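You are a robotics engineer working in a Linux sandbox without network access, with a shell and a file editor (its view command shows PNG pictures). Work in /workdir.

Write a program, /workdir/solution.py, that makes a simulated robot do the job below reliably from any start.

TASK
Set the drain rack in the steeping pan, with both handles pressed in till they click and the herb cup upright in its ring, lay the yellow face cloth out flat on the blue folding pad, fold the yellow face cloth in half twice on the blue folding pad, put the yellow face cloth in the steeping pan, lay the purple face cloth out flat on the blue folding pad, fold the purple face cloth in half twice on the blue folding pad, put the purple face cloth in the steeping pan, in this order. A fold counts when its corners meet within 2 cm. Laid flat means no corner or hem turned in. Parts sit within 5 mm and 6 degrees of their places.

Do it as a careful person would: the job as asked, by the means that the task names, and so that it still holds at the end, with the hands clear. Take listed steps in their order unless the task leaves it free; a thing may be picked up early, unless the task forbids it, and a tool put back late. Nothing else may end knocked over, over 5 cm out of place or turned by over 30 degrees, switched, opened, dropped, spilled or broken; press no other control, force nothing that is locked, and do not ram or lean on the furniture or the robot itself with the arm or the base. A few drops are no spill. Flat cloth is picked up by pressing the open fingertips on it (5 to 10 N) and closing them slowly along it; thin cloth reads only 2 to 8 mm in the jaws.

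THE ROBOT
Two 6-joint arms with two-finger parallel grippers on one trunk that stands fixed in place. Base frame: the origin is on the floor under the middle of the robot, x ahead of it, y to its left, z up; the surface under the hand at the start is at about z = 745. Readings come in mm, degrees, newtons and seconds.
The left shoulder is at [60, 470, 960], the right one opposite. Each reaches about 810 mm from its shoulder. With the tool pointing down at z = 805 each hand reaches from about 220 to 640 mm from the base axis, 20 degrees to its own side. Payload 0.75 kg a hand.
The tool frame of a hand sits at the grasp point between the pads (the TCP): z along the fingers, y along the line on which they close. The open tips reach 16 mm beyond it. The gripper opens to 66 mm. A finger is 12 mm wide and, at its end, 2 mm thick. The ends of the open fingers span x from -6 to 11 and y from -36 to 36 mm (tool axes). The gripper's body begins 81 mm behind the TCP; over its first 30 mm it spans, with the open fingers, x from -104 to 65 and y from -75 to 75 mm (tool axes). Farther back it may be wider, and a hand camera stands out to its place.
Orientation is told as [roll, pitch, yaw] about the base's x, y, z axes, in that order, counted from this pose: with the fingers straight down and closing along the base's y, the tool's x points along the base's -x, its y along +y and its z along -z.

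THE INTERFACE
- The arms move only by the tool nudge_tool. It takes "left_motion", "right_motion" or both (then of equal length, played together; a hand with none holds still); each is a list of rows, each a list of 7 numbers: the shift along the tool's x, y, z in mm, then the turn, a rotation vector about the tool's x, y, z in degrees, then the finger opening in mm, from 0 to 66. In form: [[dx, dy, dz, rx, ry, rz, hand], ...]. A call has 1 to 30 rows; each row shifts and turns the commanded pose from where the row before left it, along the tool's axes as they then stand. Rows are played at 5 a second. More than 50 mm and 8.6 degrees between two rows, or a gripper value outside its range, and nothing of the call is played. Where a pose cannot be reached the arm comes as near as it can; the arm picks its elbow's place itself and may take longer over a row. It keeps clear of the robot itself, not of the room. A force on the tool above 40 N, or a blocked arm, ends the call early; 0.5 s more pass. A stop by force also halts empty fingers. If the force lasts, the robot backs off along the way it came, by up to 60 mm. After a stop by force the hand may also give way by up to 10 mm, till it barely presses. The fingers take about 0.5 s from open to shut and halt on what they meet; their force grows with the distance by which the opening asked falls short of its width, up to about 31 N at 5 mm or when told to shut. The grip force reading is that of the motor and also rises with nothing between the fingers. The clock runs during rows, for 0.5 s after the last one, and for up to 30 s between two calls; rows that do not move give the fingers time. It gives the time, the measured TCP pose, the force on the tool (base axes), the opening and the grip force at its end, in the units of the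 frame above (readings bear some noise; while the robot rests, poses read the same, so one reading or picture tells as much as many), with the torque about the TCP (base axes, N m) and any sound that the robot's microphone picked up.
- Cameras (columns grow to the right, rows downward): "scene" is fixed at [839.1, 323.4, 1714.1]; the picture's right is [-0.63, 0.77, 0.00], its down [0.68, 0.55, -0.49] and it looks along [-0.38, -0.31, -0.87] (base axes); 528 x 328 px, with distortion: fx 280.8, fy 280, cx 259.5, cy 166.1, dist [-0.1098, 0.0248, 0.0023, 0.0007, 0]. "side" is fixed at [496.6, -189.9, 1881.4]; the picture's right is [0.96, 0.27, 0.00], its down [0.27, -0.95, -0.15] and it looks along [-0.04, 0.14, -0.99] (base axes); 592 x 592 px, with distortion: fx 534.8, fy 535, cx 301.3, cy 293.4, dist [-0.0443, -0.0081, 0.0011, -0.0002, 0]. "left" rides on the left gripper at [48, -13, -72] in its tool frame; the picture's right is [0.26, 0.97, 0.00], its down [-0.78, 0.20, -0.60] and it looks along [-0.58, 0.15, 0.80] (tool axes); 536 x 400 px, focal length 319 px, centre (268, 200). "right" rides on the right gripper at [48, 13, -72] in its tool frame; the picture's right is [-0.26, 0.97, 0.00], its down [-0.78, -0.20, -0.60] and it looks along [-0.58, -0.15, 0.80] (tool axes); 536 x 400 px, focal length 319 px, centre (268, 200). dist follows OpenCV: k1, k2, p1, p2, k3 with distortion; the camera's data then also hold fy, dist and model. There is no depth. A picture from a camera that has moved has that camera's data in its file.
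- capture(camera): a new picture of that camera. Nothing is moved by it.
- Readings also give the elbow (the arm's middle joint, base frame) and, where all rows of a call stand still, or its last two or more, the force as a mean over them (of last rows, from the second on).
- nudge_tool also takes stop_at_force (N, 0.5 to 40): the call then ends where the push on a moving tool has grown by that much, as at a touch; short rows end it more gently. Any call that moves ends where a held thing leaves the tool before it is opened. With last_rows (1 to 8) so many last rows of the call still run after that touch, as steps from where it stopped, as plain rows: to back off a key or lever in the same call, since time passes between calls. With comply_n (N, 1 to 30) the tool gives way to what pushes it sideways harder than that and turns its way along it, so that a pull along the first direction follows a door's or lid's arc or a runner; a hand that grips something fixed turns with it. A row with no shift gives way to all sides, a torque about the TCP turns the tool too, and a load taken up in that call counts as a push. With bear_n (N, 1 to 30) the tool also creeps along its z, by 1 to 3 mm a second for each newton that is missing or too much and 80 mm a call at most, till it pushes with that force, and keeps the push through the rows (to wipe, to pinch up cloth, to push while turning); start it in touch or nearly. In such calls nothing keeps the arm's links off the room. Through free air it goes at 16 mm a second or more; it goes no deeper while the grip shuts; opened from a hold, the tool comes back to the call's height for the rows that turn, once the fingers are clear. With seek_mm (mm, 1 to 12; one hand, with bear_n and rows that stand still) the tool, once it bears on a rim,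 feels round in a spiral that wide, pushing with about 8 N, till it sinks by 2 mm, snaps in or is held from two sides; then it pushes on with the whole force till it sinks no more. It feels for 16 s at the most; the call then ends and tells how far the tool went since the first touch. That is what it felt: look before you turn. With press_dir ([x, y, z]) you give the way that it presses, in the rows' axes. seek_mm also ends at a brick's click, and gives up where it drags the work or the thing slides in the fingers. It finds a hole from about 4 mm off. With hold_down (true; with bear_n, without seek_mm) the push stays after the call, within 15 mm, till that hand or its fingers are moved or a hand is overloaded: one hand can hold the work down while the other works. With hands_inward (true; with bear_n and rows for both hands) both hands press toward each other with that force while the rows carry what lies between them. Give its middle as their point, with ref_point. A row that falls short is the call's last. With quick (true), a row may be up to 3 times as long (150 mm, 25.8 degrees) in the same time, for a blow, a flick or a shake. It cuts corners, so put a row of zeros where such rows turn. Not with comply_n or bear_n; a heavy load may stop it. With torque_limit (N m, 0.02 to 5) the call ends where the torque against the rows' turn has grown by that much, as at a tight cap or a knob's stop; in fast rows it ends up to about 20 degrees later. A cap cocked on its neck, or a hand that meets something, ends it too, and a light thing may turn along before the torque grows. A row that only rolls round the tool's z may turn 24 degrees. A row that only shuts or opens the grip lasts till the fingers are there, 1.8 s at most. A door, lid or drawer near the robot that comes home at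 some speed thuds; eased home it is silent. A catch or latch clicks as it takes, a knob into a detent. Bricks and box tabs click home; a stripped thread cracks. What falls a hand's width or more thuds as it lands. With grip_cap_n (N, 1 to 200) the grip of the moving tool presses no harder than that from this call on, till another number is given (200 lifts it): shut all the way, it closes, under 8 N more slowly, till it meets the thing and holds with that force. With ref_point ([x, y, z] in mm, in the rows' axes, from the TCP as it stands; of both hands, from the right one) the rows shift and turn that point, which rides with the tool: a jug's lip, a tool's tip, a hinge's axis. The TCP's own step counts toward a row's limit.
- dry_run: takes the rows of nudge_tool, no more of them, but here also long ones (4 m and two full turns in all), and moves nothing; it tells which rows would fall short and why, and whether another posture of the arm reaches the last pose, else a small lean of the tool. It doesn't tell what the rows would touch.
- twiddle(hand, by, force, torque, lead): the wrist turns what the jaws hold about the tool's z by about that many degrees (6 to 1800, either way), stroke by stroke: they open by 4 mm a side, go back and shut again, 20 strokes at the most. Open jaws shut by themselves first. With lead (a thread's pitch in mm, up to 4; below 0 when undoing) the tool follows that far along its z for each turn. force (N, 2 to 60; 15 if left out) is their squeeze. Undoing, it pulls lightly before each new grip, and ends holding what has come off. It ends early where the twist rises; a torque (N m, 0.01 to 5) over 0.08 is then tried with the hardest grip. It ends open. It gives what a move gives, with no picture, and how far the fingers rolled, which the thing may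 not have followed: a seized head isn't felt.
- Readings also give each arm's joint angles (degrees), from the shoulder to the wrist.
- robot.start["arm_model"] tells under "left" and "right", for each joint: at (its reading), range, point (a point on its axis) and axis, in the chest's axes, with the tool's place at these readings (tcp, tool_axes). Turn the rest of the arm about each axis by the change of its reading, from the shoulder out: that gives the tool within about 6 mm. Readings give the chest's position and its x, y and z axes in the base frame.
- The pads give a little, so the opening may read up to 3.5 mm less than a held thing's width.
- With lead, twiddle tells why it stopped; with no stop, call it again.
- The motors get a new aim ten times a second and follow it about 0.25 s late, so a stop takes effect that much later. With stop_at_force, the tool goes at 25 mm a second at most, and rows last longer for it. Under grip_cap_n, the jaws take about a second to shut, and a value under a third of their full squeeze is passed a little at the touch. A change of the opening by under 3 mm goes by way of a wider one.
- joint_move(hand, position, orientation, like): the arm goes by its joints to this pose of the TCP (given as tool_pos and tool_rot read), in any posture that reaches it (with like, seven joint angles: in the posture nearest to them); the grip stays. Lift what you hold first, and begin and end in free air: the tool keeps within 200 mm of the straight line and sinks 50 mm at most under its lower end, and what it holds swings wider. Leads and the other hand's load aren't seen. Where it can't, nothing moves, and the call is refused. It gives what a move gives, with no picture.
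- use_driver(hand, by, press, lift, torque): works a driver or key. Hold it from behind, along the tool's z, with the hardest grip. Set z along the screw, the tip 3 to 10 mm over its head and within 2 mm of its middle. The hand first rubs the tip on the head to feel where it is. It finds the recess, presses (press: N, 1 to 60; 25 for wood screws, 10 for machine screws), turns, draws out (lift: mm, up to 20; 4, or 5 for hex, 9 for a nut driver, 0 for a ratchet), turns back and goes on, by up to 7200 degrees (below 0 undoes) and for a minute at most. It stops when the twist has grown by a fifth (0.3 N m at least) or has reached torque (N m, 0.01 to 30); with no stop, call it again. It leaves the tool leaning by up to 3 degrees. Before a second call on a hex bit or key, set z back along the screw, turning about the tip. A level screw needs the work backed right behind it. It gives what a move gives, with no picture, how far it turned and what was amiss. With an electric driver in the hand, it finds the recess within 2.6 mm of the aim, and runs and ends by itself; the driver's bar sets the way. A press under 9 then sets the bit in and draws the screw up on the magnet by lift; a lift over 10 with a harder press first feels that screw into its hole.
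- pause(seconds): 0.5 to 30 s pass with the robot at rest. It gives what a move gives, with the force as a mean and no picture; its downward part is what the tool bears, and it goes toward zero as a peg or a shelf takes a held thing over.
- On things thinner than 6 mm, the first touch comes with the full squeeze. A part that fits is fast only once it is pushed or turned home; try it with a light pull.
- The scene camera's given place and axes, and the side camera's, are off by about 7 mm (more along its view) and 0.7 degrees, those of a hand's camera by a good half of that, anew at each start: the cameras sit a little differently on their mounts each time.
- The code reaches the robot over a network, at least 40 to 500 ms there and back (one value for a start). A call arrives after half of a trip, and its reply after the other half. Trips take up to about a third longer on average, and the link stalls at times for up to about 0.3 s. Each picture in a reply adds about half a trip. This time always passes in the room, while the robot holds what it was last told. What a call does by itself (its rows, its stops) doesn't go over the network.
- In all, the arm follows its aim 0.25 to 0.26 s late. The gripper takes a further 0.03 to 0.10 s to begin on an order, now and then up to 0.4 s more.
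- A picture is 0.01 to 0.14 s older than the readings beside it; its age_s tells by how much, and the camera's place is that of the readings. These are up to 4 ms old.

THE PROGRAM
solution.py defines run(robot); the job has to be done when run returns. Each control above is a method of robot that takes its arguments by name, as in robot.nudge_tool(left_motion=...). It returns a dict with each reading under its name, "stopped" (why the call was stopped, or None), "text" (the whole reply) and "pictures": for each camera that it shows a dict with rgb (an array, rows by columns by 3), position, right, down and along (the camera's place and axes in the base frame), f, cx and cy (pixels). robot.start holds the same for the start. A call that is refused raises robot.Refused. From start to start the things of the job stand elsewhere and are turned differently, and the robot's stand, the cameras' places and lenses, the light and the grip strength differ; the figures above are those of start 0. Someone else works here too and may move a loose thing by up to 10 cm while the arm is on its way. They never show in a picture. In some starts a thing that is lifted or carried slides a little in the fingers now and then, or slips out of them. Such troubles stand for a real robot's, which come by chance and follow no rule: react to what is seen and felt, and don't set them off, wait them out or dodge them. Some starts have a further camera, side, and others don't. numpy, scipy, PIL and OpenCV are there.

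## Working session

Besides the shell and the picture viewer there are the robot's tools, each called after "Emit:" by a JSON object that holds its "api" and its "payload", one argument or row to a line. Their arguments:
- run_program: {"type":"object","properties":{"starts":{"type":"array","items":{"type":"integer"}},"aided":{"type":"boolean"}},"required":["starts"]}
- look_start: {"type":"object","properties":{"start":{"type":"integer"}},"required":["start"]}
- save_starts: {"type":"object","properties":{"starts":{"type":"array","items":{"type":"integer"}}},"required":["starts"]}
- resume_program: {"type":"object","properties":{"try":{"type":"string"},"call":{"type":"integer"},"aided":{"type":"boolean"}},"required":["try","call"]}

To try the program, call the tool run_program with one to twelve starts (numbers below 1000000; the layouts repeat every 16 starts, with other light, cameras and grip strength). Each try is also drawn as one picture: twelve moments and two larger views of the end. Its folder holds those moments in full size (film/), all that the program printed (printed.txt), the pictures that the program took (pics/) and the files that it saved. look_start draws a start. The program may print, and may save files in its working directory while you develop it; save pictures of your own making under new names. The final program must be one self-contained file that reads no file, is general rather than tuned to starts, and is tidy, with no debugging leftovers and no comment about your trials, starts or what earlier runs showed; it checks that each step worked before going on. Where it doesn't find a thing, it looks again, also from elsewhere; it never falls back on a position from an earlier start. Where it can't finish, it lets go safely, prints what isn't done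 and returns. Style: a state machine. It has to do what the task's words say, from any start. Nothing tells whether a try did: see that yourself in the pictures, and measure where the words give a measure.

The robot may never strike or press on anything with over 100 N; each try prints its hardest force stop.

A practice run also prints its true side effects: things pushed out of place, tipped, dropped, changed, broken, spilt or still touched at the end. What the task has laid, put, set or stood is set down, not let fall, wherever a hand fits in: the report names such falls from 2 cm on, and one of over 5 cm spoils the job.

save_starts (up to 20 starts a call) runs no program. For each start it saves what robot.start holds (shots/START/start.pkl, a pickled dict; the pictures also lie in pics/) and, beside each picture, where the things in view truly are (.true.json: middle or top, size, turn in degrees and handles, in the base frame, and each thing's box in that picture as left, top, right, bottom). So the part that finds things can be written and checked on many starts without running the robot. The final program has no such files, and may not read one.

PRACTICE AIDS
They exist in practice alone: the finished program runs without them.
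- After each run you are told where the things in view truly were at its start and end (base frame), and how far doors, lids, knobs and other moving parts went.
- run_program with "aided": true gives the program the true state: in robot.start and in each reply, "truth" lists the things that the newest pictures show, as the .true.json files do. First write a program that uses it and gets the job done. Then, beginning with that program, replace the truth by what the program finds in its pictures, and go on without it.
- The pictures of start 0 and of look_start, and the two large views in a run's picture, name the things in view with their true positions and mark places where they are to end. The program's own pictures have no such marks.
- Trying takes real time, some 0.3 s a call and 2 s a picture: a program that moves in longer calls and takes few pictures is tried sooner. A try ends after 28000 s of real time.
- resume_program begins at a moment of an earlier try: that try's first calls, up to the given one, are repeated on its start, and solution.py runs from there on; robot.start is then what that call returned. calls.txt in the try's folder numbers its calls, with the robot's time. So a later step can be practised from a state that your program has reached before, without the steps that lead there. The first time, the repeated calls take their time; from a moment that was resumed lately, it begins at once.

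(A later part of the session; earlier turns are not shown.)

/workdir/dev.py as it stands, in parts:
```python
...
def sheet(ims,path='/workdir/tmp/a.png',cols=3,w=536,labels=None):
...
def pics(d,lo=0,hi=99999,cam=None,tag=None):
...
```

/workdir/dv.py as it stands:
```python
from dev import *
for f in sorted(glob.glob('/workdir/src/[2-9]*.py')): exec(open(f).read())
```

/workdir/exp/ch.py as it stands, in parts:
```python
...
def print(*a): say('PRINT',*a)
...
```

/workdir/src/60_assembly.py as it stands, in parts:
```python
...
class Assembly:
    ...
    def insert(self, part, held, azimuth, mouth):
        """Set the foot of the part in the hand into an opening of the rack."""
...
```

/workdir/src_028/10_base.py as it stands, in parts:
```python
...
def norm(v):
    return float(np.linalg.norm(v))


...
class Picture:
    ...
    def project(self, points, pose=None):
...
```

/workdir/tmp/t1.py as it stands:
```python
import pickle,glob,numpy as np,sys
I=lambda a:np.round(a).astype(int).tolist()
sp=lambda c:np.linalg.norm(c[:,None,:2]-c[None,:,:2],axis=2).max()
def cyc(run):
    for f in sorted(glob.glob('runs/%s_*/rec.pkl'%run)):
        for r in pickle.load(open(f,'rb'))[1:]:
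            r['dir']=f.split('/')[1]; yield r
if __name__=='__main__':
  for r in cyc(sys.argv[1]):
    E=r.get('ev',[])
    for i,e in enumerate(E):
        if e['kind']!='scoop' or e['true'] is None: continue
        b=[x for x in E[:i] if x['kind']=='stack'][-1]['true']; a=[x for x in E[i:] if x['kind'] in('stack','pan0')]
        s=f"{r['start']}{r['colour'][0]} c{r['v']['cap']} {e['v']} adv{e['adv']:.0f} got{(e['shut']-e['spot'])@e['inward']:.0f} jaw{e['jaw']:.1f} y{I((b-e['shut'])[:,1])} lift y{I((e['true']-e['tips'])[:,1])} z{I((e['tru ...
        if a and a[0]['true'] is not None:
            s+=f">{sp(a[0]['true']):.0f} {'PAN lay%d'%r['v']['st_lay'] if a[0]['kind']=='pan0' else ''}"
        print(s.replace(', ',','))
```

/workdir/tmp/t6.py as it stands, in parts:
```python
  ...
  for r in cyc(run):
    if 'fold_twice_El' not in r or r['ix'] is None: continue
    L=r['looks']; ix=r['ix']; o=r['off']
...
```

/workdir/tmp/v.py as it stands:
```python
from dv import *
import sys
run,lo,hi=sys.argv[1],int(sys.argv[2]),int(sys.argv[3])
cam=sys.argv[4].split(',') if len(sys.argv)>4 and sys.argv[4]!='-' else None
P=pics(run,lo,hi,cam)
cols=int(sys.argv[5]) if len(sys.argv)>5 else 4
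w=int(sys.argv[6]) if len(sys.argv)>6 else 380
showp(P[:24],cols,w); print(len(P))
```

```bash
cd /workdir && cat > tmp/u2.py <<'E'
import sys; sys.path.insert(0,'tmp')
from t1 import *
for r in cyc(sys.argv[1]):
    if r.get('ix') is None or 'fold_twice_El' not in r: continue
    E=r.get('ev',[]); s=f"{r['start']}{r['colour'][0]} c{r['v']['cap']} f{r['v'].get('f_first')} j{r['fold_twice_Pl']['jaw']:.1f},{r['fold_twice_El']['jaw']:.1f}"
    h=[e for e in E if e['kind']=='hem'][-1]['true']; m=[e for e in E if e['kind']=='mid'][-1]; c=m['true']
    s+=f" L{I((h[2]-h[3])[:2])} mid{I((c[1]-c[0])[:2])} eB{I((m['est']-c)[0,:2])}"
    for k,e in enumerate([e for e in E if e['kind']=='stack']):
        t=e['true']
        if t is None: continue
        if k==0: s+=f" dB{I((t-c)[0,:2])} Bm-tips{I((t[3]-r['fold_twice_El']['tips'])[:2])} {I((t-t[0])[1:,:2])} eB{I((e['est']-t)[0,:2])}"
        s+=f" w{sp(t):.0f}/{e['r']:.0f}"
    for e in E:
        if e['kind']=='pan0' and e['true'] is not None: t=e['true']; s+=f" PAN r{r['v']['st_roll']} w{sp(t):.0f} {I((t-t[0])[1:,:2])} {int(e['ok'])}"
    print(s.replace(', ',','))
E
timeout 100 ./py tmp/u2.py 029; grep -h "  P l scoop" runs/029_start{98,104,96,97}/dev.log | grep "skew 0 roll 0" | cut -c18-200
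```

```text
100y c200 f0 j3.3,2.5 L[-6,-14] mid[-12,-2] eB[-13,-1] dB[0,0] Bm-tips[-96,158] [[-12,-3],[-21,-3],[-46,164]] eB[-13,-6] w170/inf
100y c200 f1 j4.3,4.3 L[-6,-13] mid[3,-7] eB[-4,-3] dB[1,0] Bm-tips[-54,-28] [[5,-17],[8,-24],[16,-16]] eB[-5,-8] w25/inf
100y c200 f1 j4.3,4.0 L[3,-10] mid[9,-3] eB[-3,-1] dB[0,1] Bm-tips[-71,-11] [[7,-10],[-1,-11],[-1,0]] eB[-4,-6] w13/10 PAN r26 w35 [[8,-26],[0,-35],[-4,-24]] 0
101y c12 f1 j4.7,4.7 L[-2,-12] mid[10,0] eB[0,-1] dB[0,0] Bm-tips[-71,-2] [[2,-4],[-14,3],[-15,17]] eB[0,0] w27/21 w22/16 w31/14 PAN r16 w34 [[1,-25],[-9,-32],[-7,-33]] 1
101p c12 f0 j4.5,4.7 L[-4,-12] mid[-1,-3] eB[-6,-4] dB[-2,-2] Bm-tips[-63,4] [[5,-19],[-13,3],[-11,16]] eB[-4,-7] w38/inf
101p c12 f1 j4.3,5.0 L[0,-11] mid[-4,3] eB[-8,-1]
102y c200 f1 j4.1,4.1 L[-8,-13] mid[2,0] eB[-1,-2] dB[0,1] Bm-tips[-64,-20] [[-1,-2],[7,-20],[13,-9]] eB[-1,-8] w21/17 w15/14 PAN r21 w20 [[-9,-3],[-12,-16],[-15,-5]] 1
102p c200 f1 j3.8,3.7 L[-2,-19] mid[0,-1] eB[-3,-3] dB[0,1] Bm-tips[-62,-11] [[-1,-5],[8,-1],[11,-2]] eB[-3,-5] w12/12 PAN r21 w9 [[-5,-7],[1,-9],[3,-8]] 1
102p c200 f1 j3.3,3.3 L[0,-15] mid[0,-1] eB[-9,2] dB[1,-6] Bm-tips[-65,1] [[6,-18],[-5,17],[-2,25]] eB[-10,3] w44/inf
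103y c12 f0 j4.3,4.1 L[-3,-10] mid[9,-3] eB[2,-1] dB[-3,0] Bm-tips[-67,-8] [[13,-13],[-3,-2],[4,5]] eB[5,-6] w20/inf
103y c12 f0 j4.4,2.9 L[-2,-14] mid[5,-3] eB[-7,-1] dB[0,1] Bm-tips[-98,140] [[5,-3],[-8,7],[-38,152]] eB[-7,-7] w161/inf
103y c12 f1 j4.7,4.6 L[0,-15] mid[7,-8] eB[0,4] dB[-1,-1] Bm-tips[-62,-18] [[7,-7],[8,-5],[13,5]] eB[1,0] w14/inf
103y c12 f0 j4.1,4.0 L[-7,-12] mid[2,0] eB[-8,2] dB[-1,0] Bm-tips[-69,-3] [[3,-9],[-10,-6],[-5,5]] eB[-6,-1] w16/11 PAN r26 w18 [[2,-12],[-10,-15],[-5,-3]] 1
107y c12 f1 j4.7,4.6 L[-7,-17] mid[5,-8] eB[-3,-4] dB[0,5] Bm-tips[-74,-20] [[4,-8],[16,-25],[25,-18]] eB[-3,-6] w31/34 w13/19
107y c12 f0 j4.6,3.9 L[-1,-12] mid[3,-7] eB[-3,-2] dB[0,3] Bm-tips[-67,0] [[3,-19],[-19,8],[-13,8]] eB[1,-17] w35/32 w30/25 w32/25 w47/16 PAN r16 w95 [[41,-85],[26,-86],[32,-89]] 0
96y c200 f1 j3.9,4.0 L[-10,-13] mid[5,0] eB[-4,0] dB[-1,5] Bm-tips[-53,-4] [[7,-2],[41,-15],[57,11]] eB[-3,-10] w58/inf
96y c200 f1 j5.5,5.4 L[-4,-19] mid[7,-12] eB[-7,-7] dB[0,1] Bm-tips[-56,-25] [[1,-18],[-8,-23],[-4,-22]] eB[-5,-18] w24/10 PAN r21 w94 [[44,-82],[34,-86],[37,-86]] 0
97y c12 f0 j4.7,4.6 L[-7,-20] mid[4,-7] eB[0,1] dB[-3,-2] Bm-tips[-69,1] [[5,-18],[-12,8],[-6,14]] eB[1,-10] w34/32 w24/inf
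97y c12 f1 j4.4,4.4 L[-5,-13] mid[6,-7] eB[-1,0] dB[-1,1] Bm-tips[-57,-16] [[7,-7],[12,-18],[21,-8]] eB[0,-6] w22/inf
99y c12 f0 j3.7,3.5 L[-6,-8] mid[-3,2] eB[-3,0] dB[0,1] Bm-tips[-66,5] [[-5,-5],[-19,4],[-11,17]] eB[-3,0] w23/22 w15/10
0 roll 0 spot [374.1, 186.6] az -3 span 66 lean 12 off [108.6, 35.9, 55.6] F [16.0, -8.0, -5.0] shut [106.8, 35.7, 55.4] jaw 0.0
0 roll 0 spot [369.2, 194.1] az -3 span 54 lean 12 off [109.9, 52.1, 38.1] F [13.0, -5.0, -6.0] shut [106.7, 48.1, 35.5] jaw 0.0
0 roll 0 spot [359.8, 198.3] az -7 span 54 lean 12 off [54.2, 44.3, 9.4] F [3.0, -1.0, 4.0] shut [50.3, 44.9, 5.7] jaw 0.0
0 roll 0 spot [358.1, 167.8] az 0 span 54 lean 12 off [63.7, 33.9, 9.1] F [4.0, -0.0, 5.0] shut [62.3, 34.0, 6.5] jaw 0.0
0 roll 0 spot [351.5, 160.5] az -2 span 66 lean 12 off [174.4, 161.7, 42.5] F [-1.0, -0.0, 4.0] shut [173.8, 161.3, 40.9] jaw 0.0
0 roll 0 spot [360.6, 93.9] az 0 span 54 lean 12 off [44.9, 12.5, 25.9] F [12.0, -10.0, -8.0] shut [45.2, 13.2, 26.6] jaw 0.0
0 roll 0 spot [361.0, 86.4] az 0 span 66 lean 12 off [104.2, 39.3, 54.8] F [15.0, -12.0, -4.0] shut [103.4, 38.1, 55.6] jaw 0.0
0 roll 0 spot [401.6, 126.9] az 11 span 66 lean 12 off [6.8, 6.0, 0.5] F [8.0, -6.0, 1.0] shut [4.9, 4.9, 0.3] jaw 3.9
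0 roll 0 spot [389.9, 120.5] az -1 span 66 lean 12 off [-1.7, 0.2, 1.7] F [-0.0, 0.0, 18.0] shut [-3.3, 5.3, -8.2] jaw 5.5
0 roll 0 spot [399.3, 125.2] az -3 span 66 lean 12 off [-2.0, 0.8, 1.8] F [-8.0, 10.0, 25.0] shut [-1.5, 4.1, -8.3] jaw 5.9
0 roll 0 spot [396.7, 129.8] az 0 span 54 lean 12 off [-2.5, -0.5, 2.4] F [-10.0, 10.0, 24.0] shut [-2.0, -0.6, 2.7] jaw 5.9
0 roll 0 spot [394.8, 139.4] az 7 span 54 lean 12 off [29.7, 21.7, 12.5] F [4.0, -1.0, 2.0] shut [27.8, 23.0, 10.4] jaw 0.0
0 roll 0 spot [395.5, 131.8] az 6 span 66 lean 12 off [51.7, 28.3, 26.1] F [12.0, -8.0, -6.0] shut [51.1, 26.3, 27.0] jaw 0.1
0 roll 0 spot [370.1, 97.1] az 5 span 54 lean 12 off [-3.5, -0.2, 1.7] F [-10.0, 7.0, 21.0] shut [-1.2, 7.1, -8.9] jaw 4.7
0 roll 0 spot [373.1, 82.6] az -3 span 66 lean 12 off [-0.5, 1.7, -0.6] F [-5.0, 1.0, 10.0] shut [3.5, 4.0, -4.8] jaw 4.4
0 roll 0 spot [376.9, 99.9] az -1 span 54 lean 12 off [34.8, 19.4, -4.9] F [16.0, 2.0, 4.0] shut [31.6, 34.6, -13.0] jaw 0.0
0 roll 0 spot [376.2, 91.5] az -9 span 66 lean 12 off [71.0, 23.7, -7.6] F [16.0, 0.0, 9.0] shut [65.8, 32.4, -12.1] jaw 17.5
```

```bash
cd /workdir && cat > tmp/u3.py <<'E'
import sys; sys.path.insert(0,'tmp')
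from t1 import *
R=[]
for run in sys.argv[1:]:
  for r in cyc(run):
    E=[e for e in r.get('ev',[]) if e['kind'] in('hem','stroke')]
    for a,k,b in zip(E,E[1:],E[2:]):
        if k['kind']!='stroke' or k['layers']!=2 or a['kind']!='hem' or b['kind']!='hem' or a['true'] is None or b['true'] is None: continue
        for s,u,l in(('l',2,3),('r',1,0)):
            if s not in k: continue
            w=k[s]['want'][:2]; n=np.linalg.norm(w); P=k[s]['path']
            if n<5: continue
            d=w/n; mv=(b['true']-a['true'])[:,:2]
            R.append((int(run),s=='l',n,(P[-1][0]-P[0][0])[:2]@d,mv[u]@d,mv[l]@d,P[0][0][2]-749,P[-1][0][2]-749,P[0][1][2],P[-1][1][2],a['true'][u,2]-749,d[0],d[1]*(1 if s=='r' else -1),r['start']))
A=np.array(R,float)
for run in np.unique(A[:,0]):
  for name,m in(('pull x',A[:,11]<-.6),('push x',A[:,11]>.6),('y in',A[:,12]>.8),('y out',A[:,12]<-.8)):
    a=A[m&(A[:,0]==run)]
    if len(a): e=a[:,4]/a[:,2]; print(int(run),name,len(a),'want %.0f finger %.0f T %.0f B %.0f'%tuple(a[:,2:6].mean(0)),'dead %.2f'%(e<.25).mean(),'z %.1f Fz %.1f'%(a[:,6].mean(),a[:,8].mean()))
e=A[:,4]/A[:,2]
for lo,hi in((0,8),(8,9.5),(9.5,10.5),(10.5,11.5),(11.5,12.5),(12.5,20)):
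    m=(A[:,7]>=lo)&(A[:,7]<hi); print('zend',lo,hi,m.sum(),'eff %.2f dead %.2f B %.2f'%(np.median(e[m]),(e[m]<.25).mean(),np.mean(A[m,5]/A[m,2])) if m.any() else '')
for s in np.unique(A[:,13]):
    print(int(s),end=': ')
    for h in(1,0):
        m=(A[:,13]==s)&(A[:,1]==h); print(np.round(e[m],1).tolist() if m.any() else '',end=' | ')
    print()
E
timeout 100 ./py tmp/u3.py 028 029 | cut -c1-200
```

```text
28 pull x 5 want 9 finger 13 T 14 B 6 dead 0.00 z 7.7 Fz 3.7
28 push x 51 want 17 finger 19 T 14 B 7 dead 0.02 z 6.7 Fz 4.2
28 y in 5 want 10 finger 11 T 7 B 5 dead 0.00 z 8.2 Fz 0.6
28 y out 1 want 13 finger 14 T 12 B 4 dead 0.00 z 7.1 Fz 5.6
29 pull x 48 want 16 finger 11 T 5 B 1 dead 0.58 z 19.1 Fz 1.4
29 push x 32 want 14 finger 16 T 10 B 3 dead 0.22 z 9.8 Fz 4.9
29 y in 13 want 14 finger 16 T 5 B 2 dead 0.38 z 9.4 Fz 5.6
29 y out 88 want 10 finger 15 T -1 B -1 dead 0.66 z 15.7 Fz 3.5
zend 0 8 174 eff 0.72 dead 0.26 B 0.20
zend 8 9.5 13 eff 0.67 dead 0.23 B -0.02
zend 9.5 10.5 3 eff 0.54 dead 0.33 B 0.07
zend 10.5 11.5 2 eff -0.01 dead 0.50 B -0.07
zend 11.5 12.5 1 eff -1.05 dead 1.00 B 0.17
zend 12.5 20 8 eff 0.00 dead 0.88 B -0.03
84: [1.0, 0.8] | [1.1, 0.9] | 
85: [0.7, 1.4, 1.1] | [1.0] | 
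86: [0.8, 0.6] | [1.2] | 
87: [1.2, 0.7] | [0.8] | 
88: [0.5, 0.3] | [0.7, 0.9] | 
89: [1.2, 1.8, 1.0, 0.7, 0.7, 1.2] | [1.0, 0.8, 1.1, 1.1] | 
90: [1.0, 0.6, 0.9, 0.8] | [0.9, 0.5, 1.2] | 
91: [0.7, 0.9] | [1.0, 0.7] | 
92: [0.5, 1.0, 0.4, 0.2] | [0.8, 0.5, 0.3] | 
93: [1.0, 0.8] | [1.0] | 
94: [0.8, 1.1, 2.6, 0.9, 1.1] | [1.0, 1.0, 0.9] | 
95: [1.0, 0.5, 0.3, 0.3] | [1.0] | 
96: [1.1, 1.0, -0.6, 0.0, 0.0, 0.3, 1.0, 1.0, 0.0] | [1.2, 0.0, -0.8, 1.0, 1.1, 0.9, 1.1, 0.1, 0.2, -0.1, 0.0, 1.3] | 
97: [0.5, 0.6, -1.1, 0.0, 1.2, 0.8, 1.0, 0.9] | [0.2, 0.1, 0.1, 1.3, 0.0, -3.8, -0.2, -1.0] | 
98: [1.1, -3.3, 1.7, 0.8, 0.2, 0.7, 1.7] | [0.4, 0.0, -0.1, -1.3, 0.9, -0.9, 0.0, 0.5, 0.2, 0.1, 0.1, 0.0, 1.1, 0.4, -0.1, 0.3, 0.2, 0.0, -0.0, 0.2] | 
99: [-22.6] | [1.0, 0.3, 0.0, 0.0, 0.0, 0.0, 0.4] | 
100: [-0.5, 0.5, 0.6] | [1.0, 0.8, 0.6, -0.7, 0.7, 0.4, 0.2, 0.0, 0.0, 0.3, 0.0] | 
101: [1.0, 0.9, 0.2, -2.2, 0.1, 0.1, 0.5] | [0.0, -3.8, 1.5, 1.7, 0.0, 0.0, 0.0, -0.0] | 
102: [0.5, 0.9, 1.2, 0.8, 0.6, 1.6] | [-0.0, -0.5, 0.6, 0.4, -0.1, 0.0, -0.8, 1.8] | 
103: [0.6, 0.4] | [0.3, 0.1, 0.0, 0.6, 0.1] | 
104: [1.3, 0.0, 0.7, 0.7, 1.5, -0.2, 1.1] | [-0.1, -0.3, -0.2, 0.0, 0.0, -0.2, -0.4, -0.3, 0.0, 0.8, 0.3, 0.0, 0.0, -0.2] | 
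106: [1.2, 1.0, 0.6] | [0.0, 0.0, 0.8, -0.1, 0.0, 0.2, 0.0, 0.0, 0.0, 0.7, 0.0] | 
107: [1.0, 0.8, 0.9, 1.0, 0.9, -0.0, 2.5, 0.0, 0.9] | [0.5, -0.0, -0.1, 0.9, 1.2, -3.3, 0.9, 0.9, 0.0, -0.3, -0.0, -0.2, 0.4, 0.1, -0.1] | 
```

```bash
cd /workdir && cat runs/029_*/dev.log | grep "^   #" | sed -E 's/^   # [0-9]+ [a-z_]+ [0-9.]+ //; s/[0-9]+(\.[0-9]+)?/N/g' | cut -c1-200 | sort | uniq -c | sort -rn | head -14; echo; grep -n -B14 -m2 "off \[10[0-9]" runs/029_start98/dev.log | cut -c1-260
```

```text
    122 None ["left hand out of reach, approached as far as the arm can: row N (row N: the arm would meet the robot's body; short by N mm and N degrees)", "right hand out of reach, approached as far as the ar
     95 None ["right hand out of reach, approached as far as the arm can: row N (row N: the arm would meet the robot's body; short by N mm and N degrees)"]
     87 None ["left hand out of reach, approached as far as the arm can: row N (row N: the arm would meet the robot's body; short by N mm and N degrees)"]
     68 stopped in row N (left hand): the held thing left the tool; the commanded pose is now the measured one []
     38 stopped in row N (left hand): the force on the tool passed its limit at N N (the readings are from after the stop); the commanded pose is now the measured one []
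     37 stopped in row N (right hand): the held thing left the tool; the commanded pose is now the measured one []
     31 None ['left hand out of reach, approached as far as the arm can: row N (row N: joint N at its end (N is at the shoulder); short by N mm and N degrees)']
     30 None ['right hand out of reach, approached as far as the arm can: row N (row N: joint N at its end (N is at the shoulder); short by N mm and N degrees)']
     24 None ['heard: snap']
     19 stopped in row N (right hand): the force on the tool passed its limit at N N (the readings are from after the stop); the commanded pose is now the measured one []
     13 None ['left hand out of reach, approached as far as the arm can: row N (row N: the arm is stretched; short by N mm and N degrees)']
      8 None ['right hand out of reach, approached as far as the arm can: row N (row N: the arm is stretched; short by N mm and N degrees)']
      3 stopped in row N (left hand): the force on the tool passed its limit at N N (the readings are from after the stop) (hand on the other arm); the commanded pose is now the measured one []
      3 None ['right hand out of reach, approached as far as the arm can: row N (row N: the arm would meet the other arm; short by N mm and N degrees)']

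226-I [522] EVEN_HEM area 48 flat False unseen 0 [[299, -63], [425, -61], [447, 205], [312, 214]] [9, 6, 8, 9]
227-  C  [[303, 219, 757], [310, 203, 772], [290, -63, 763], [295, -57, 758]] sides [23, 266, 9, 276] open 0.49 top 779.0
228-   # 526 nudge_tool 852.8 None ["right hand out of reach, approached as far as the arm can: row 7 (row 7: the arm would meet the robot's body; short by 20.0 mm and 6.0 degrees)"]
229-  N hem err [[-9, -2], [-4, 1], [-6, 2], [-3, -1]] true [[-5, -6], [15, 260], [8, 276]] wide 282 280
230-> stroke [528] t=852.8 real=1496
231-  K l {'k_press': 3, 'k_inset': array([32., 32.])} want [-4.5, 1.3] z 29.0 [0.0, 0.0, 0.0] [14.0, -12.0, -6.0] [51.0, 16.0, 32.0] [-15.0, 10.0, 1.0] [-4.0, -4.0, 16.0] [16.0, -13.0, -5.0] [-9.0, 0.0, 17.0] [16.0, -14.0, -6.0]
232-  K r {'k_press': 3, 'k_inset': array([32., 32.])} want [-0.7, -9.2] z 8.2 [0.0, 0.0, 0.0] [4.0, 6.0, 5.0] [-1.0, -9.0, -1.0] [9.0, 20.0, -4.0]
233-I [541] EVEN_HEM area 48 flat False unseen 0 [[300, -67], [431, -61], [443, 206], [312, 214]] [8, 8, 9, 9]
234-  C  [[303, 219, 756], [310, 203, 772], [292, -68, 761], [295, -58, 757]] sides [23, 271, 11, 277] open 0.49 top 779.0
235-   # 545 nudge_tool 881.8 None ["right hand out of reach, approached as far as the arm can: row 8 (row 8: the arm would meet the robot's body; short by 9.0 mm and 3.0 degrees)"]
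236-  SW 0.3 None
237-  N hem err [[-10, -5], [-4, 0], [-5, 3], [-4, -1]] true [[-3, -10], [15, 261], [8, 277]] wide 287 286
238-STATE FOLD_TWICE 547
239-> fold_twice [547] t=881.8 real=1543
240:  P l scoop skew 0 roll 0 spot [374.1, 186.6] az -3 span 66 lean 12 off [108.6, 35.9, 55.6] F [16.0, -8.0, -5.0] shut [106.8, 35.7, 55.4] jaw 0.0
--
253-I [572] EVEN_HEM area 49 flat False unseen 0 [[300, -69], [430, -61], [447, 204], [310, 213]] [8, 8, 9, 9]
254-  C  [[303, 219, 756], [308, 201, 772], [292, -70, 760], [295, -58, 756]] sides [24, 271, 13, 277] open 0.5 top 779.0
255-   # 576 nudge_tool 928.8 None ["right hand out of reach, approached as far as the arm can: row 7 (row 7: the arm would meet the robot's body; short by 6.0 mm and 2.0 degrees)"]
256-  N hem err [[-11, -7], [-5, 3], [-8, 2], [-3, -1]] true [[-3, -12], [13, 259], [8, 277]] wide 289 285
257-> stroke [578] t=928.8 real=1607
258-  K l {'k_press': 3, 'k_inset': array([32., 32.])} want [0.1, 2.8] z 16.3 [0.0, 0.0, 0.0] [14.0, -12.0, -6.0] [62.0, 32.0, 22.0] [-17.0, 10.0, 2.0] [3.0, -9.0, 2.0] [16.0, -12.0, -6.0] [-3.0, 4.0, 4.0] [15.0, -12.0, -7.0]
259-  K r {'k_press': 3, 'k_inset': array([32., 32.])} want [-3.0, -9.8] z 7.4 [0.0, 0.0, 0.0] [10.0, 19.0, -4.0] [-4.0, -9.0, 0.0] [10.0, 19.0, -4.0]
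260-I [591] EVEN_HEM area 48 flat False unseen 0 [[300, -70], [431, -62], [435, 205], [310, 214]] [8, 8, 7, 9]
261-  C  [[303, 219, 756], [308, 201, 773], [293, -71, 759], [294, -59, 756]] sides [25, 272, 12, 278] open 0.49 top 779.0
262-   # 595 nudge_tool 958.6 None ["right hand out of reach, approached as far as the arm can: row 8 (row 8: the arm would meet the robot's body; short by 11.0 mm and 3.0 degrees)"]
263-  SW 0.2 None
264-  N hem err [[-10, -7], [-5, -1], [-8, 1], [-4, -1]] true [[-1, -12], [14, 260], [9, 278]] wide 290 290
265-STATE FOLD_TWICE 597
266-> fold_twice [597] t=958.6 real=1665
267:  P l scoop skew 0 roll 0 spot [369.2, 194.1] az -3 span 54 lean 12 off [109.9, 52.1, 38.1] F [13.0, -5.0, -6.0] shut [106.7, 48.1, 35.5] jaw 0.0
```

```bash
cd /workdir && cat runs/029_*/dev.log | grep "^   #" | grep "left hand out.*right hand out" | sed -E "s/out of reach, approached as far as the arm can//g; s/the arm would meet the robot's//g" | head -8 | cut -c1-220; cat runs/029_*/dev.log | grep -c "can: rows"; sed -n '526,528p' runs/029_start98/calls.txt | cut -c1-300; for r in 026 027 028; do echo $r $(cat runs/${r}_*/dev.log | grep -c "out of reach, app"); done; cat runs/028_*/dev.log | grep -B1 "out of reach, app" | grep -v "^--" | cut -c1-170 | head -30
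```

```text
   # 185 nudge_tool 346.7 None ["left hand : row 9 (row 9:  body; short by 29.0 mm and 2.0 degrees)", "right hand : row 9 (row 9:  body; short by 30.0 mm and 2.0 degrees)"]
   # 209 nudge_tool 395.0 None ["left hand : row 7 (row 7:  body; short by 9.0 mm and 3.0 degrees)", "right hand : row 7 (row 7:  body; short by 15.0 mm and 5.0 degrees)"]
   # 274 nudge_tool 508.4 None ["left hand : row 7 (row 7:  body; short by 20.0 mm and 6.0 degrees)", "right hand : row 7 (row 7:  body; short by 14.0 mm and 4.0 degrees)"]
   # 328 nudge_tool 641.2 None ["left hand : row 8 (row 8:  body; short by 23.0 mm and 1.0 degrees)", "right hand : row 8 (row 8:  body; short by 29.0 mm and 1.0 degrees)"]
   # 352 nudge_tool 687.2 None ["left hand : row 8 (row 8:  body; short by 22.0 mm and 6.0 degrees)", "right hand : row 8 (row 8:  body; short by 22.0 mm and 6.0 degrees)"]
   # 367 nudge_tool 707.1 None ["left hand : row 7 (row 7:  body; short by 4.0 mm and 1.0 degrees)", "right hand : row 7 (row 7:  body; short by 4.0 mm and 1.0 degrees)"]
   # 381 nudge_tool 725.1 None ["left hand : row 7 (row 7:  body; short by 3.0 mm and 1.0 degrees)", "right hand : row 7 (row 7:  body; short by 8.0 mm and 3.0 degrees)"]
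   # 395 nudge_tool 743.4 None ["left hand : row 7 (row 7:  body; short by 6.0 mm and 2.0 degrees)", "right hand : row 7 (row 7:  body; short by 14.0 mm and 5.0 degrees)"]
0
526 852.8 s nudge_tool
527 852.9 s capture
528 853.1 s capture
026 0
027 3
028 13
  N mid err [[-18, 14], [1, -2], [-2, 1], [-17, 4]] true [[-16, 2], [-43, 269], [-23, 274]] wide 274 279
   # 252 nudge_tool 419.0 None ["left hand out of reach, approached as far as the arm can: row 2 (row 2: the arm can't take that pose from this posture; short by 13.0 mm 
> fold_twice [232] t=462.4 real=682
   # 234 nudge_tool 468.1 None ["left hand out of reach, approached as far as the arm can: row 2 (row 2: the arm can't take that pose from this posture; short by 4.0 mm a
   # 238 nudge_tool 476.0 None ["left hand out of reach, approached as far as the arm can: row 2 (row 2: the arm can't take that pose from this posture; short by 6.0 mm a
> recover [238] t=476.0 real=708
   # 239 nudge_tool 478.1 None ["left hand out of reach, approached as far as the arm can: row 6 (row 6: the arm can't take that pose from this posture; short by 7.0 mm a
STATE EVEN_HEM 239
   # 240 nudge_tool 479.2 None ["left hand out of reach, approached as far as the arm can: row 1 (row 1: the arm can't take that pose from this posture; short by 26.0 mm 
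   # 243 nudge_tool 481.6 None ["left hand out of reach, approached as far as the arm can: row 1 (row 1: the arm can't take that pose from this posture; short by 33.0 mm 
  P l scoop skew 0 roll 0 spot [354.9, 89.5] az 7 span 54 lean 12 off [2.2, 0.9, 0.5] F [-8.0, 9.0, 16.0] shut [2.7, 2.5, -8.0] jaw 4.0
   # 261 nudge_tool 514.4 None ["right hand out of reach, approached as far as the arm can: row 1 (row 1: the arm can't take that pose from this posture; short by 33.0 mm
  SW 0 None
   # 263 nudge_tool 516.3 None ["right hand out of reach, approached as far as the arm can: row 1 (row 1: the arm can't take that pose from this posture; short by 33.0 mm
STATE EVEN_CORNERS 268
   # 269 nudge_tool 529.7 None ["right hand out of reach, approached as far as the arm can: row 1 (row 1: the arm can't take that pose from this posture; short by 42.0 mm
   # 274 nudge_tool 536.1 None ['left hand out of reach, approached as far as the arm can: row 2 (row 2: the arm is stretched; short by 33.0 mm and 6.0 degrees)']
  C  [[296, -89, 752], [285, -86, 761], [290, -82, 765], [309, -72, 772]] sides [14, 7, 22, 29] open 0.26 top 793.0
   # 280 nudge_tool 544.5 None ['right hand out of reach, approached as far as the arm can: row 3 (row 3: joint 6 at its end (1 is at the shoulder); short by 9.0 mm and 1
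  N mid err [[-7, -2], [1, -2], [2, -4], [-7, 3]] true [[-10, -11], [-15, 259], [-4, 264]] wide 275 280
   # 335 nudge_tool 753.1 None ["left hand out of reach, approached as far as the arm can: row 2 (row 2: the arm can't take that pose from this posture; short by 3.0 mm a
  N mid err [[-8, -5], [-2, -4], [0, 1], [-22, 7]] true [[-12, -10], [-10, 255], [19, 263]] wide 274 284
   # 324 nudge_tool 574.4 None ["left hand out of reach, approached as far as the arm can: row 1 (row 1: the arm can't take that pose from this posture; short by 4.0 mm a
```

```bash
cd /workdir && cat > tmp/u4.py <<'E'
import sys; sys.path.insert(0,'tmp')
from t1 import *
H=[];S=[];F=[]
for r in cyc('029'):
    E=r.get('ev',[]); fl=[e for e in E if e['kind']=='flat']
    if not fl or fl[0]['true'] is None: continue
    bias=(fl[0]['est']-fl[0]['true'])[:,:2]
    for s,v in fl[0]['skews'].items(): F.append(v[:2]*(1,1 if s=='right' else -1))
    for e in E:
        if e['kind']!='low' or e['true'] is None: continue
        c=e['true']
        for s,seen in e['seen'].items():
            if seen is None or e['tag']=='fold_once': continue
            u,l,sg=(2,3,-1) if s=='left' else (1,0,1)
            err=((seen+e['skews'].get(s,0)-c[l])[:2]-bias[l])*(1,sg)
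            if e['tag'] in('EVEN_HEM','fold_twice'):
                g=(c[u]-c[l])[:2]*(1,sg)
                for k in(0,1): H.append((k,g[k],err[k],c[u,2]-751))
            else:
                g=(c[1:]-c[0])[:,:2].min(0)
                for k in(0,1): S.append((k,g[k],err[k],0))
print('skew',np.mean(F,0).round(1),np.std(F,0).round(1))
for n,A in(('hem',np.array(H)),('stack',np.array(S))):
  for k in(0,1):
    for lo,hi in((-60,-20),(-20,-14),(-14,-10),(-10,-6),(-6,-2),(-2,5),(5,40)):
        a=A[(A[:,0]==k)&(A[:,1]>=lo)&(A[:,1]<hi)]
        if len(a): print(n,'xy'[k],lo,hi,len(a),'err %.1f+-%.1f'%(np.median(a[:,2]),1.48*np.median(np.abs(a[:,2]-np.median(a[:,2])))),'zT %.0f'%a[:,3].mean())
E
timeout 100 ./py tmp/u4.py; cat > tmp/u5.py <<'E'
from dv import *
import sys; sys.path.insert(0,'tmp')
from t1 import cyc,I
P=[];L=[]
for r in cyc('029'):
    for e in r.get('ev',[]):
        if e['kind']=='low' and e['true'] is not None and e['tag']=='EVEN_CORNERS':
            p=pics(r['dir'],e['n'],e['n'])[0]; c=e['true']+r['off']; u=p.project(c); m=u.mean(0).astype(int)
            if np.ptp(u,axis=0).max()>100: continue
            x0,y0=np.clip(m-(70,50),0,(396,300)); im=cv2.resize(p.rgb[y0:y0+100,x0:x0+140],None,fx=3,fy=3,interpolation=cv2.INTER_CUBIC)
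            im=np.clip(im*1.5,0,255).astype(np.uint8)
            for k,q in enumerate(u): cv2.putText(im,str(k),tuple(((q-(x0,y0))*3).astype(int)),0,.4,(255,255,255))
            P.append(im); L.append(f"{r['start']} {I((c-c[0])[1:,:2])}")
sheet(P[:12],cols=4,w=380,labels=L)
E
timeout 100 ./py tmp/u5.py
```

```text
skew [-3.4 -0.5] [2.9 1.5]
hem x -60 -20 27 err -26.6+-11.5 zT 2
hem x -20 -14 14 err -9.8+-10.0 zT 6
hem x -14 -10 10 err -5.6+-5.8 zT 10
hem x -10 -6 28 err -2.6+-2.1 zT 13
hem x -6 -2 63 err -1.6+-2.1 zT 11
hem x -2 5 136 err -0.8+-2.0 zT 12
hem x 5 40 77 err -0.0+-1.4 zT 13
hem y -60 -20 5 err -24.8+-0.4 zT 6
hem y -20 -14 29 err -11.8+-3.6 zT 8
hem y -14 -10 68 err -7.4+-3.1 zT 8
hem y -10 -6 42 err -3.9+-3.7 zT 10
hem y -6 -2 27 err -0.9+-2.4 zT 12
hem y -2 5 15 err 0.2+-1.3 zT 12
hem y 5 40 169 err 0.2+-1.4 zT 13
stack x -20 -14 3 err -0.3+-6.1 zT 0
stack x -14 -10 3 err -1.8+-6.0 zT 0
stack x -10 -6 4 err 5.2+-10.4 zT 0
stack x -6 -2 1 err 3.2+-0.0 zT 0
stack x -2 5 6 err -0.8+-0.6 zT 0
stack x 5 40 1 err 9.7+-0.0 zT 0
stack y -60 -20 6 err -25.1+-6.1 zT 0
stack y -20 -14 5 err -10.1+-2.5 zT 0
stack y -14 -10 2 err -3.2+-1.7 zT 0
stack y -10 -6 2 err -2.1+-3.0 zT 0
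stack y -6 -2 3 err 0.2+-1.8 zT 0
```

View /workdir/tmp/a.png

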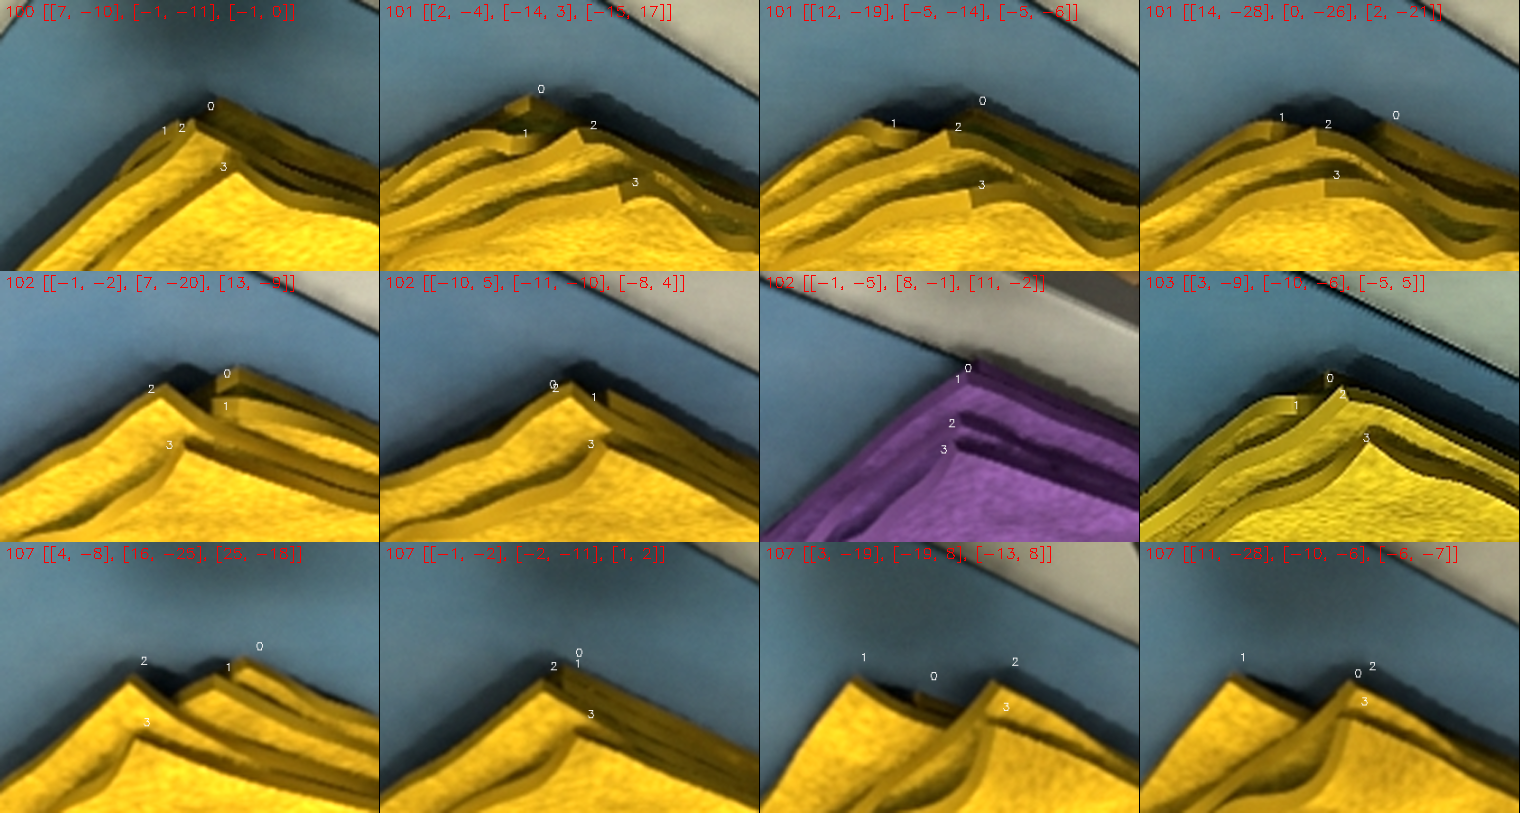

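```bash
cd /workdir; grep -n -A32 "> spread" runs/029_start105/dev.log | cut -c1-230 | head -40; grep -n -A12 "stayed on" runs/029_start96/dev.log | cut -c1-200 | head -5;  grep -B12 "stayed on" runs/029_start96/dev.log | cut -c1-200 | head -14
```

```text
23:> spread [155] t=317.4 real=325
24-   # 159 nudge_tool 330.8 stopped in row 6 (right hand): the held thing left the tool; the commanded pose is now the measured one []
25-  P l corner [459, 313] 84 neat 7 hem 1 rel -53 tab 26 spot [448.5, 286.0] az -86 span 44 lean 12 off [-1.9, -2.9, -1.1] F [8.0, -2.0, 11.0] shut [-2.6, -3.5, -1.1] jaw 7.3
26-  P r corner [478, -6] 97 neat 5 hem 1 rel 69 tab 26 spot [487.2, 16.9] az 72 span 44 lean 36 off [-3.8, 3.4, 0.6] F [10.0, 10.0, -1.0] shut [-4.3, 3.8, 1.2] jaw 3.3
27-  E l [357.1, 158.7, 765.7] err [2.8, -1.8, 3.6] F [-2.0, 4.0, 1.0] way 0 tilt 20 6.7
28-  E r [358.1, -105.5, 772.7] err [3.8, 6.6, 10.6] F [-4.0, -2.0, 1.0] way 0 tilt 21 3.2
29-> pull_free [172] t=362.5 real=439
30-PRINT LAY_OUT: the yellow cloth stayed on a fingertip
31-> recover [178] t=385.6 real=499
32-> pull_free [184] t=397.8 real=526
33-PRINT LAY_OUT: the yellow cloth stayed on a fingertip
34-> recover [190] t=420.5 real=599
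35-> pull_free [196] t=432.4 real=631
36-PRINT LAY_OUT: the yellow cloth stayed on a fingertip
37-> recover [202] t=455.0 real=698
38-> pull_free [208] t=466.7 real=733
39-PRINT LAY_OUT: the yellow cloth stayed on a fingertip
40-> recover [214] t=489.5 real=804
41-> pull_free [220] t=501.2 real=839
42-PRINT LAY_OUT: the yellow cloth stayed on a fingertip
43-> recover [226] t=524.1 real=917
44-> pull_free [232] t=535.6 real=955
45-PRINT LAY_OUT: the yellow cloth stayed on a fingertip
46-> recover [238] t=558.1 real=1029
47-> pull_free [244] t=569.5 real=1066
48-PRINT LAY_OUT: the yellow cloth stayed on a fingertip
49-> recover [250] t=592.2 real=1146
50-> pull_free [256] t=603.9 real=1185
51-PRINT LAY_OUT: the yellow cloth stayed on a fingertip
52-> recover [262] t=626.7 real=1257
53-> pull_free [268] t=637.7 real=1294
54-PRINT LAY_OUT: the yellow cloth stayed on a fingertip
55-> recover [274] t=660.3 real=1364
140:PRINT EVEN_HEM: the yellow cloth stayed on a fingertip
141-> recover [374] t=633.4 real=1170
142-I [380] EVEN_HEM area 46 flat False unseen 0 [[322, -123], [471, -113], [422, 146], [336, 143]] [9, 9, 2, 8]
143-  C  [[350, -119, 752], [323, -124, 752], [348, 128, 759], [336, 146, 759]] sides [27, 253, 21, 265] open 0.47 top 784.0
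144-   # 384 nudge_tool 643.6 None ["right hand out of reach, approached as far as the arm can: row 8 (row 8: the arm would meet the robot's body; short by 5.0 mm and 2.0 degrees)"]
  K l {'k_press': 3, 'k_inset': array([32., 32.])} want [0.4, -14.5] z 5.7 [0.0, 0.0, 0.0] [6.0, -7.0, 13.0] [1.0, -11.0, 0.0] [-10.0, 18.0, 11.0] [2.0, -18.0, 0.0] [-8.0, 17.0, 12.0]
  K r {'k_press': 3, 'k_inset': array([32., 32.])} want [-1.0, -10.6] z 28.7 [0.0, 0.0, 0.0] [4.0, 4.0, 4.0] [5.0, -30.0, 26.0] [13.0, 15.0, -5.0] [-7.0, -17.0, 20.0] [4.0, 3.0, 5.0] [-3.0, -14.0, 19.
I [350] EVEN_HEM area 51 flat False unseen 0 [[325, -132], [473, -113], [451, 151], [309, 109]] [8, 8, 8, 0]
  C  [[350, -119, 752], [327, -133, 752], [310, 122, 754], [333, 145, 758]] sides [26, 255, 32, 264] open 0.53 top 778.0
   # 354 nudge_tool 595.3 None ["left hand out of reach, approached as far as the arm can: row 9 (row 9: the arm would meet the robot's body; short by 17.0 mm and 5.0 degrees)"]
  N hem err [[-29, -12], [-4, 0], [-5, 1], [-29, -23]] true [[-23, -14], [-40, 241], [-17, 264]] wide 278 256
> stroke [356] t=595.3 real=1077
  K l {'k_press': 3, 'k_inset': array([32., 32.])} want [-0.6, -13.2] z 5.9 [0.0, 0.0, 0.0] [6.0, -12.0, 4.0] [1.0, -4.0, -1.0] [-11.0, 22.0, 16.0] [1.0, -15.0, -0.0] [-8.0, 22.0, 14.0]
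  K r {'k_press': 3, 'k_inset': array([32., 32.])} want [-1.5, -10.5] z 41.3 [0.0, 0.0, 0.0] [12.0, 12.0, -2.0] [28.0, -30.0, 45.0] [16.0, 15.0, -3.0] [1.0, -9.0, 42.0] [16.0, 16.0, -2.0] [-3.0, -11.0
   # 364 nudge_tool 612.2 None ['right hand out of reach, approached as far as the arm can: row 1 (row 1: joint 5 at its end (1 is at the shoulder); short by 10.0 mm and 1.0 degrees)']
> pull_free [368] t=614.1 real=1131
   # 371 nudge_tool 626.3 stopped in row 9 (left hand): the force on the tool passed its limit at 40 N (the readings are from after the stop); the commanded pose is now the measured one []
PRINT EVEN_HEM: the yellow cloth stayed on a fingertip
```

```bash
cd /workdir && timeout 100 ./py tmp/v.py 029_start105 160 200 - 4 380; ls runs/029_start105/film | head -14; ./py - <<'E'
from dv import *
for p in pics('029_start105',165,200):
    t=[t for t in p.e['truth'] if t['name']=='face cloth']
    print(p.n,p.cam,[np.array(x['own_corners']).astype(int).tolist() for x in t if x['top_z']>800],{k:(v['p'].round().tolist(),round(v['opening'])) for k,v in p.e['hands'].items()})
E
```

```text
10
00_0s.png
01_42s.png
02_93s.png
03_140s.png
04_202s.png
05_306s.png
06_432s.png
07_666s.png
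08_784s.png
09_927s.png
10_1144s.png
11_1320s.png
167 left [[[279, -177, 1047], [281, -207, 817], [326, 34, 752], [261, -217, 778]], [[678, 359, 748], [592, 303, 763], [766, 412, 748], [663, 517, 748]]] {'left': ([266.0, 164.0, 1059.0], 66), 'right': ([273.0, -133.0, 1049.0], 66)}
168 right [[[279, -177, 1047], [294, -210, 817], [326, 34, 752], [279, -220, 777]], [[678, 359, 748], [592, 303, 763], [766, 412, 748], [663, 517, 748]]] {'left': ([266.0, 164.0, 1059.0], 66), 'right': ([273.0, -133.0, 1050.0], 66)}
170 left [[[279, -177, 1047], [286, -208, 816], [326, 34, 752], [268, -218, 777]], [[678, 359, 748], [592, 303, 763], [766, 412, 748], [663, 517, 748]]] {'left': ([266.0, 164.0, 1059.0], 22), 'right': ([272.0, -134.0, 1049.0], 66)}
172 right [[[261, -163, 1048], [264, -199, 817], [326, 34, 752], [239, -207, 780]], [[678, 359, 748], [592, 303, 763], [766, 412, 748], [663, 517, 748]]] {'left': ([265.0, 164.0, 1060.0], 20), 'right': ([272.0, -134.0, 1050.0], 25)}
181 left [[[225, -147, 1043], [212, -136, 813], [398, -67, 752], [206, -125, 770]], [[678, 359, 748], [592, 303, 763], [766, 412, 748], [663, 517, 748]]] {'left': ([245.0, 161.0, 1085.0], 66), 'right': ([227.0, -133.0, 1052.0], 65)}
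182 right [[[225, -147, 1043], [212, -155, 813], [398, -67, 752], [203, -149, 770]], [[678, 359, 748], [592, 303, 763], [766, 412, 748], [663, 517, 748]]] {'left': ([245.0, 161.0, 1085.0], 66), 'right': ([227.0, -133.0, 1052.0], 65)}
184 right [[[206, -137, 1042], [199, -119, 812], [398, -67, 752], [195, -105, 770]], [[678, 359, 748], [592, 303, 763], [766, 412, 748], [663, 517, 748]]] {'left': ([245.0, 160.0, 1086.0], 66), 'right': ([227.0, -132.0, 1053.0], 22)}
193 left [[[228, -154, 1041], [187, -147, 816], [418, -88, 752], [207, -153, 767]], [[678, 359, 748], [592, 303, 763], [766, 412, 748], [663, 517, 748]]] {'left': ([247.0, 161.0, 1089.0], 66), 'right': ([229.0, -131.0, 1050.0], 66)}
194 right [[[228, -154, 1041], [190, -148, 815], [418, -88, 752], [202, -151, 769]], [[678, 359, 748], [592, 303, 763], [766, 412, 748], [663, 517, 748]]] {'left': ([247.0, 161.0, 1089.0], 66), 'right': ([229.0, -131.0, 1051.0], 66)}
196 right [[[209, -141, 1041], [182, -118, 812], [417, -88, 752], [190, -112, 767]], [[678, 359, 748], [592, 303, 763], [766, 412, 748], [663, 517, 748]]] {'left': ([246.0, 161.0, 1090.0], 66), 'right': ([229.0, -130.0, 1051.0], 24)}
```

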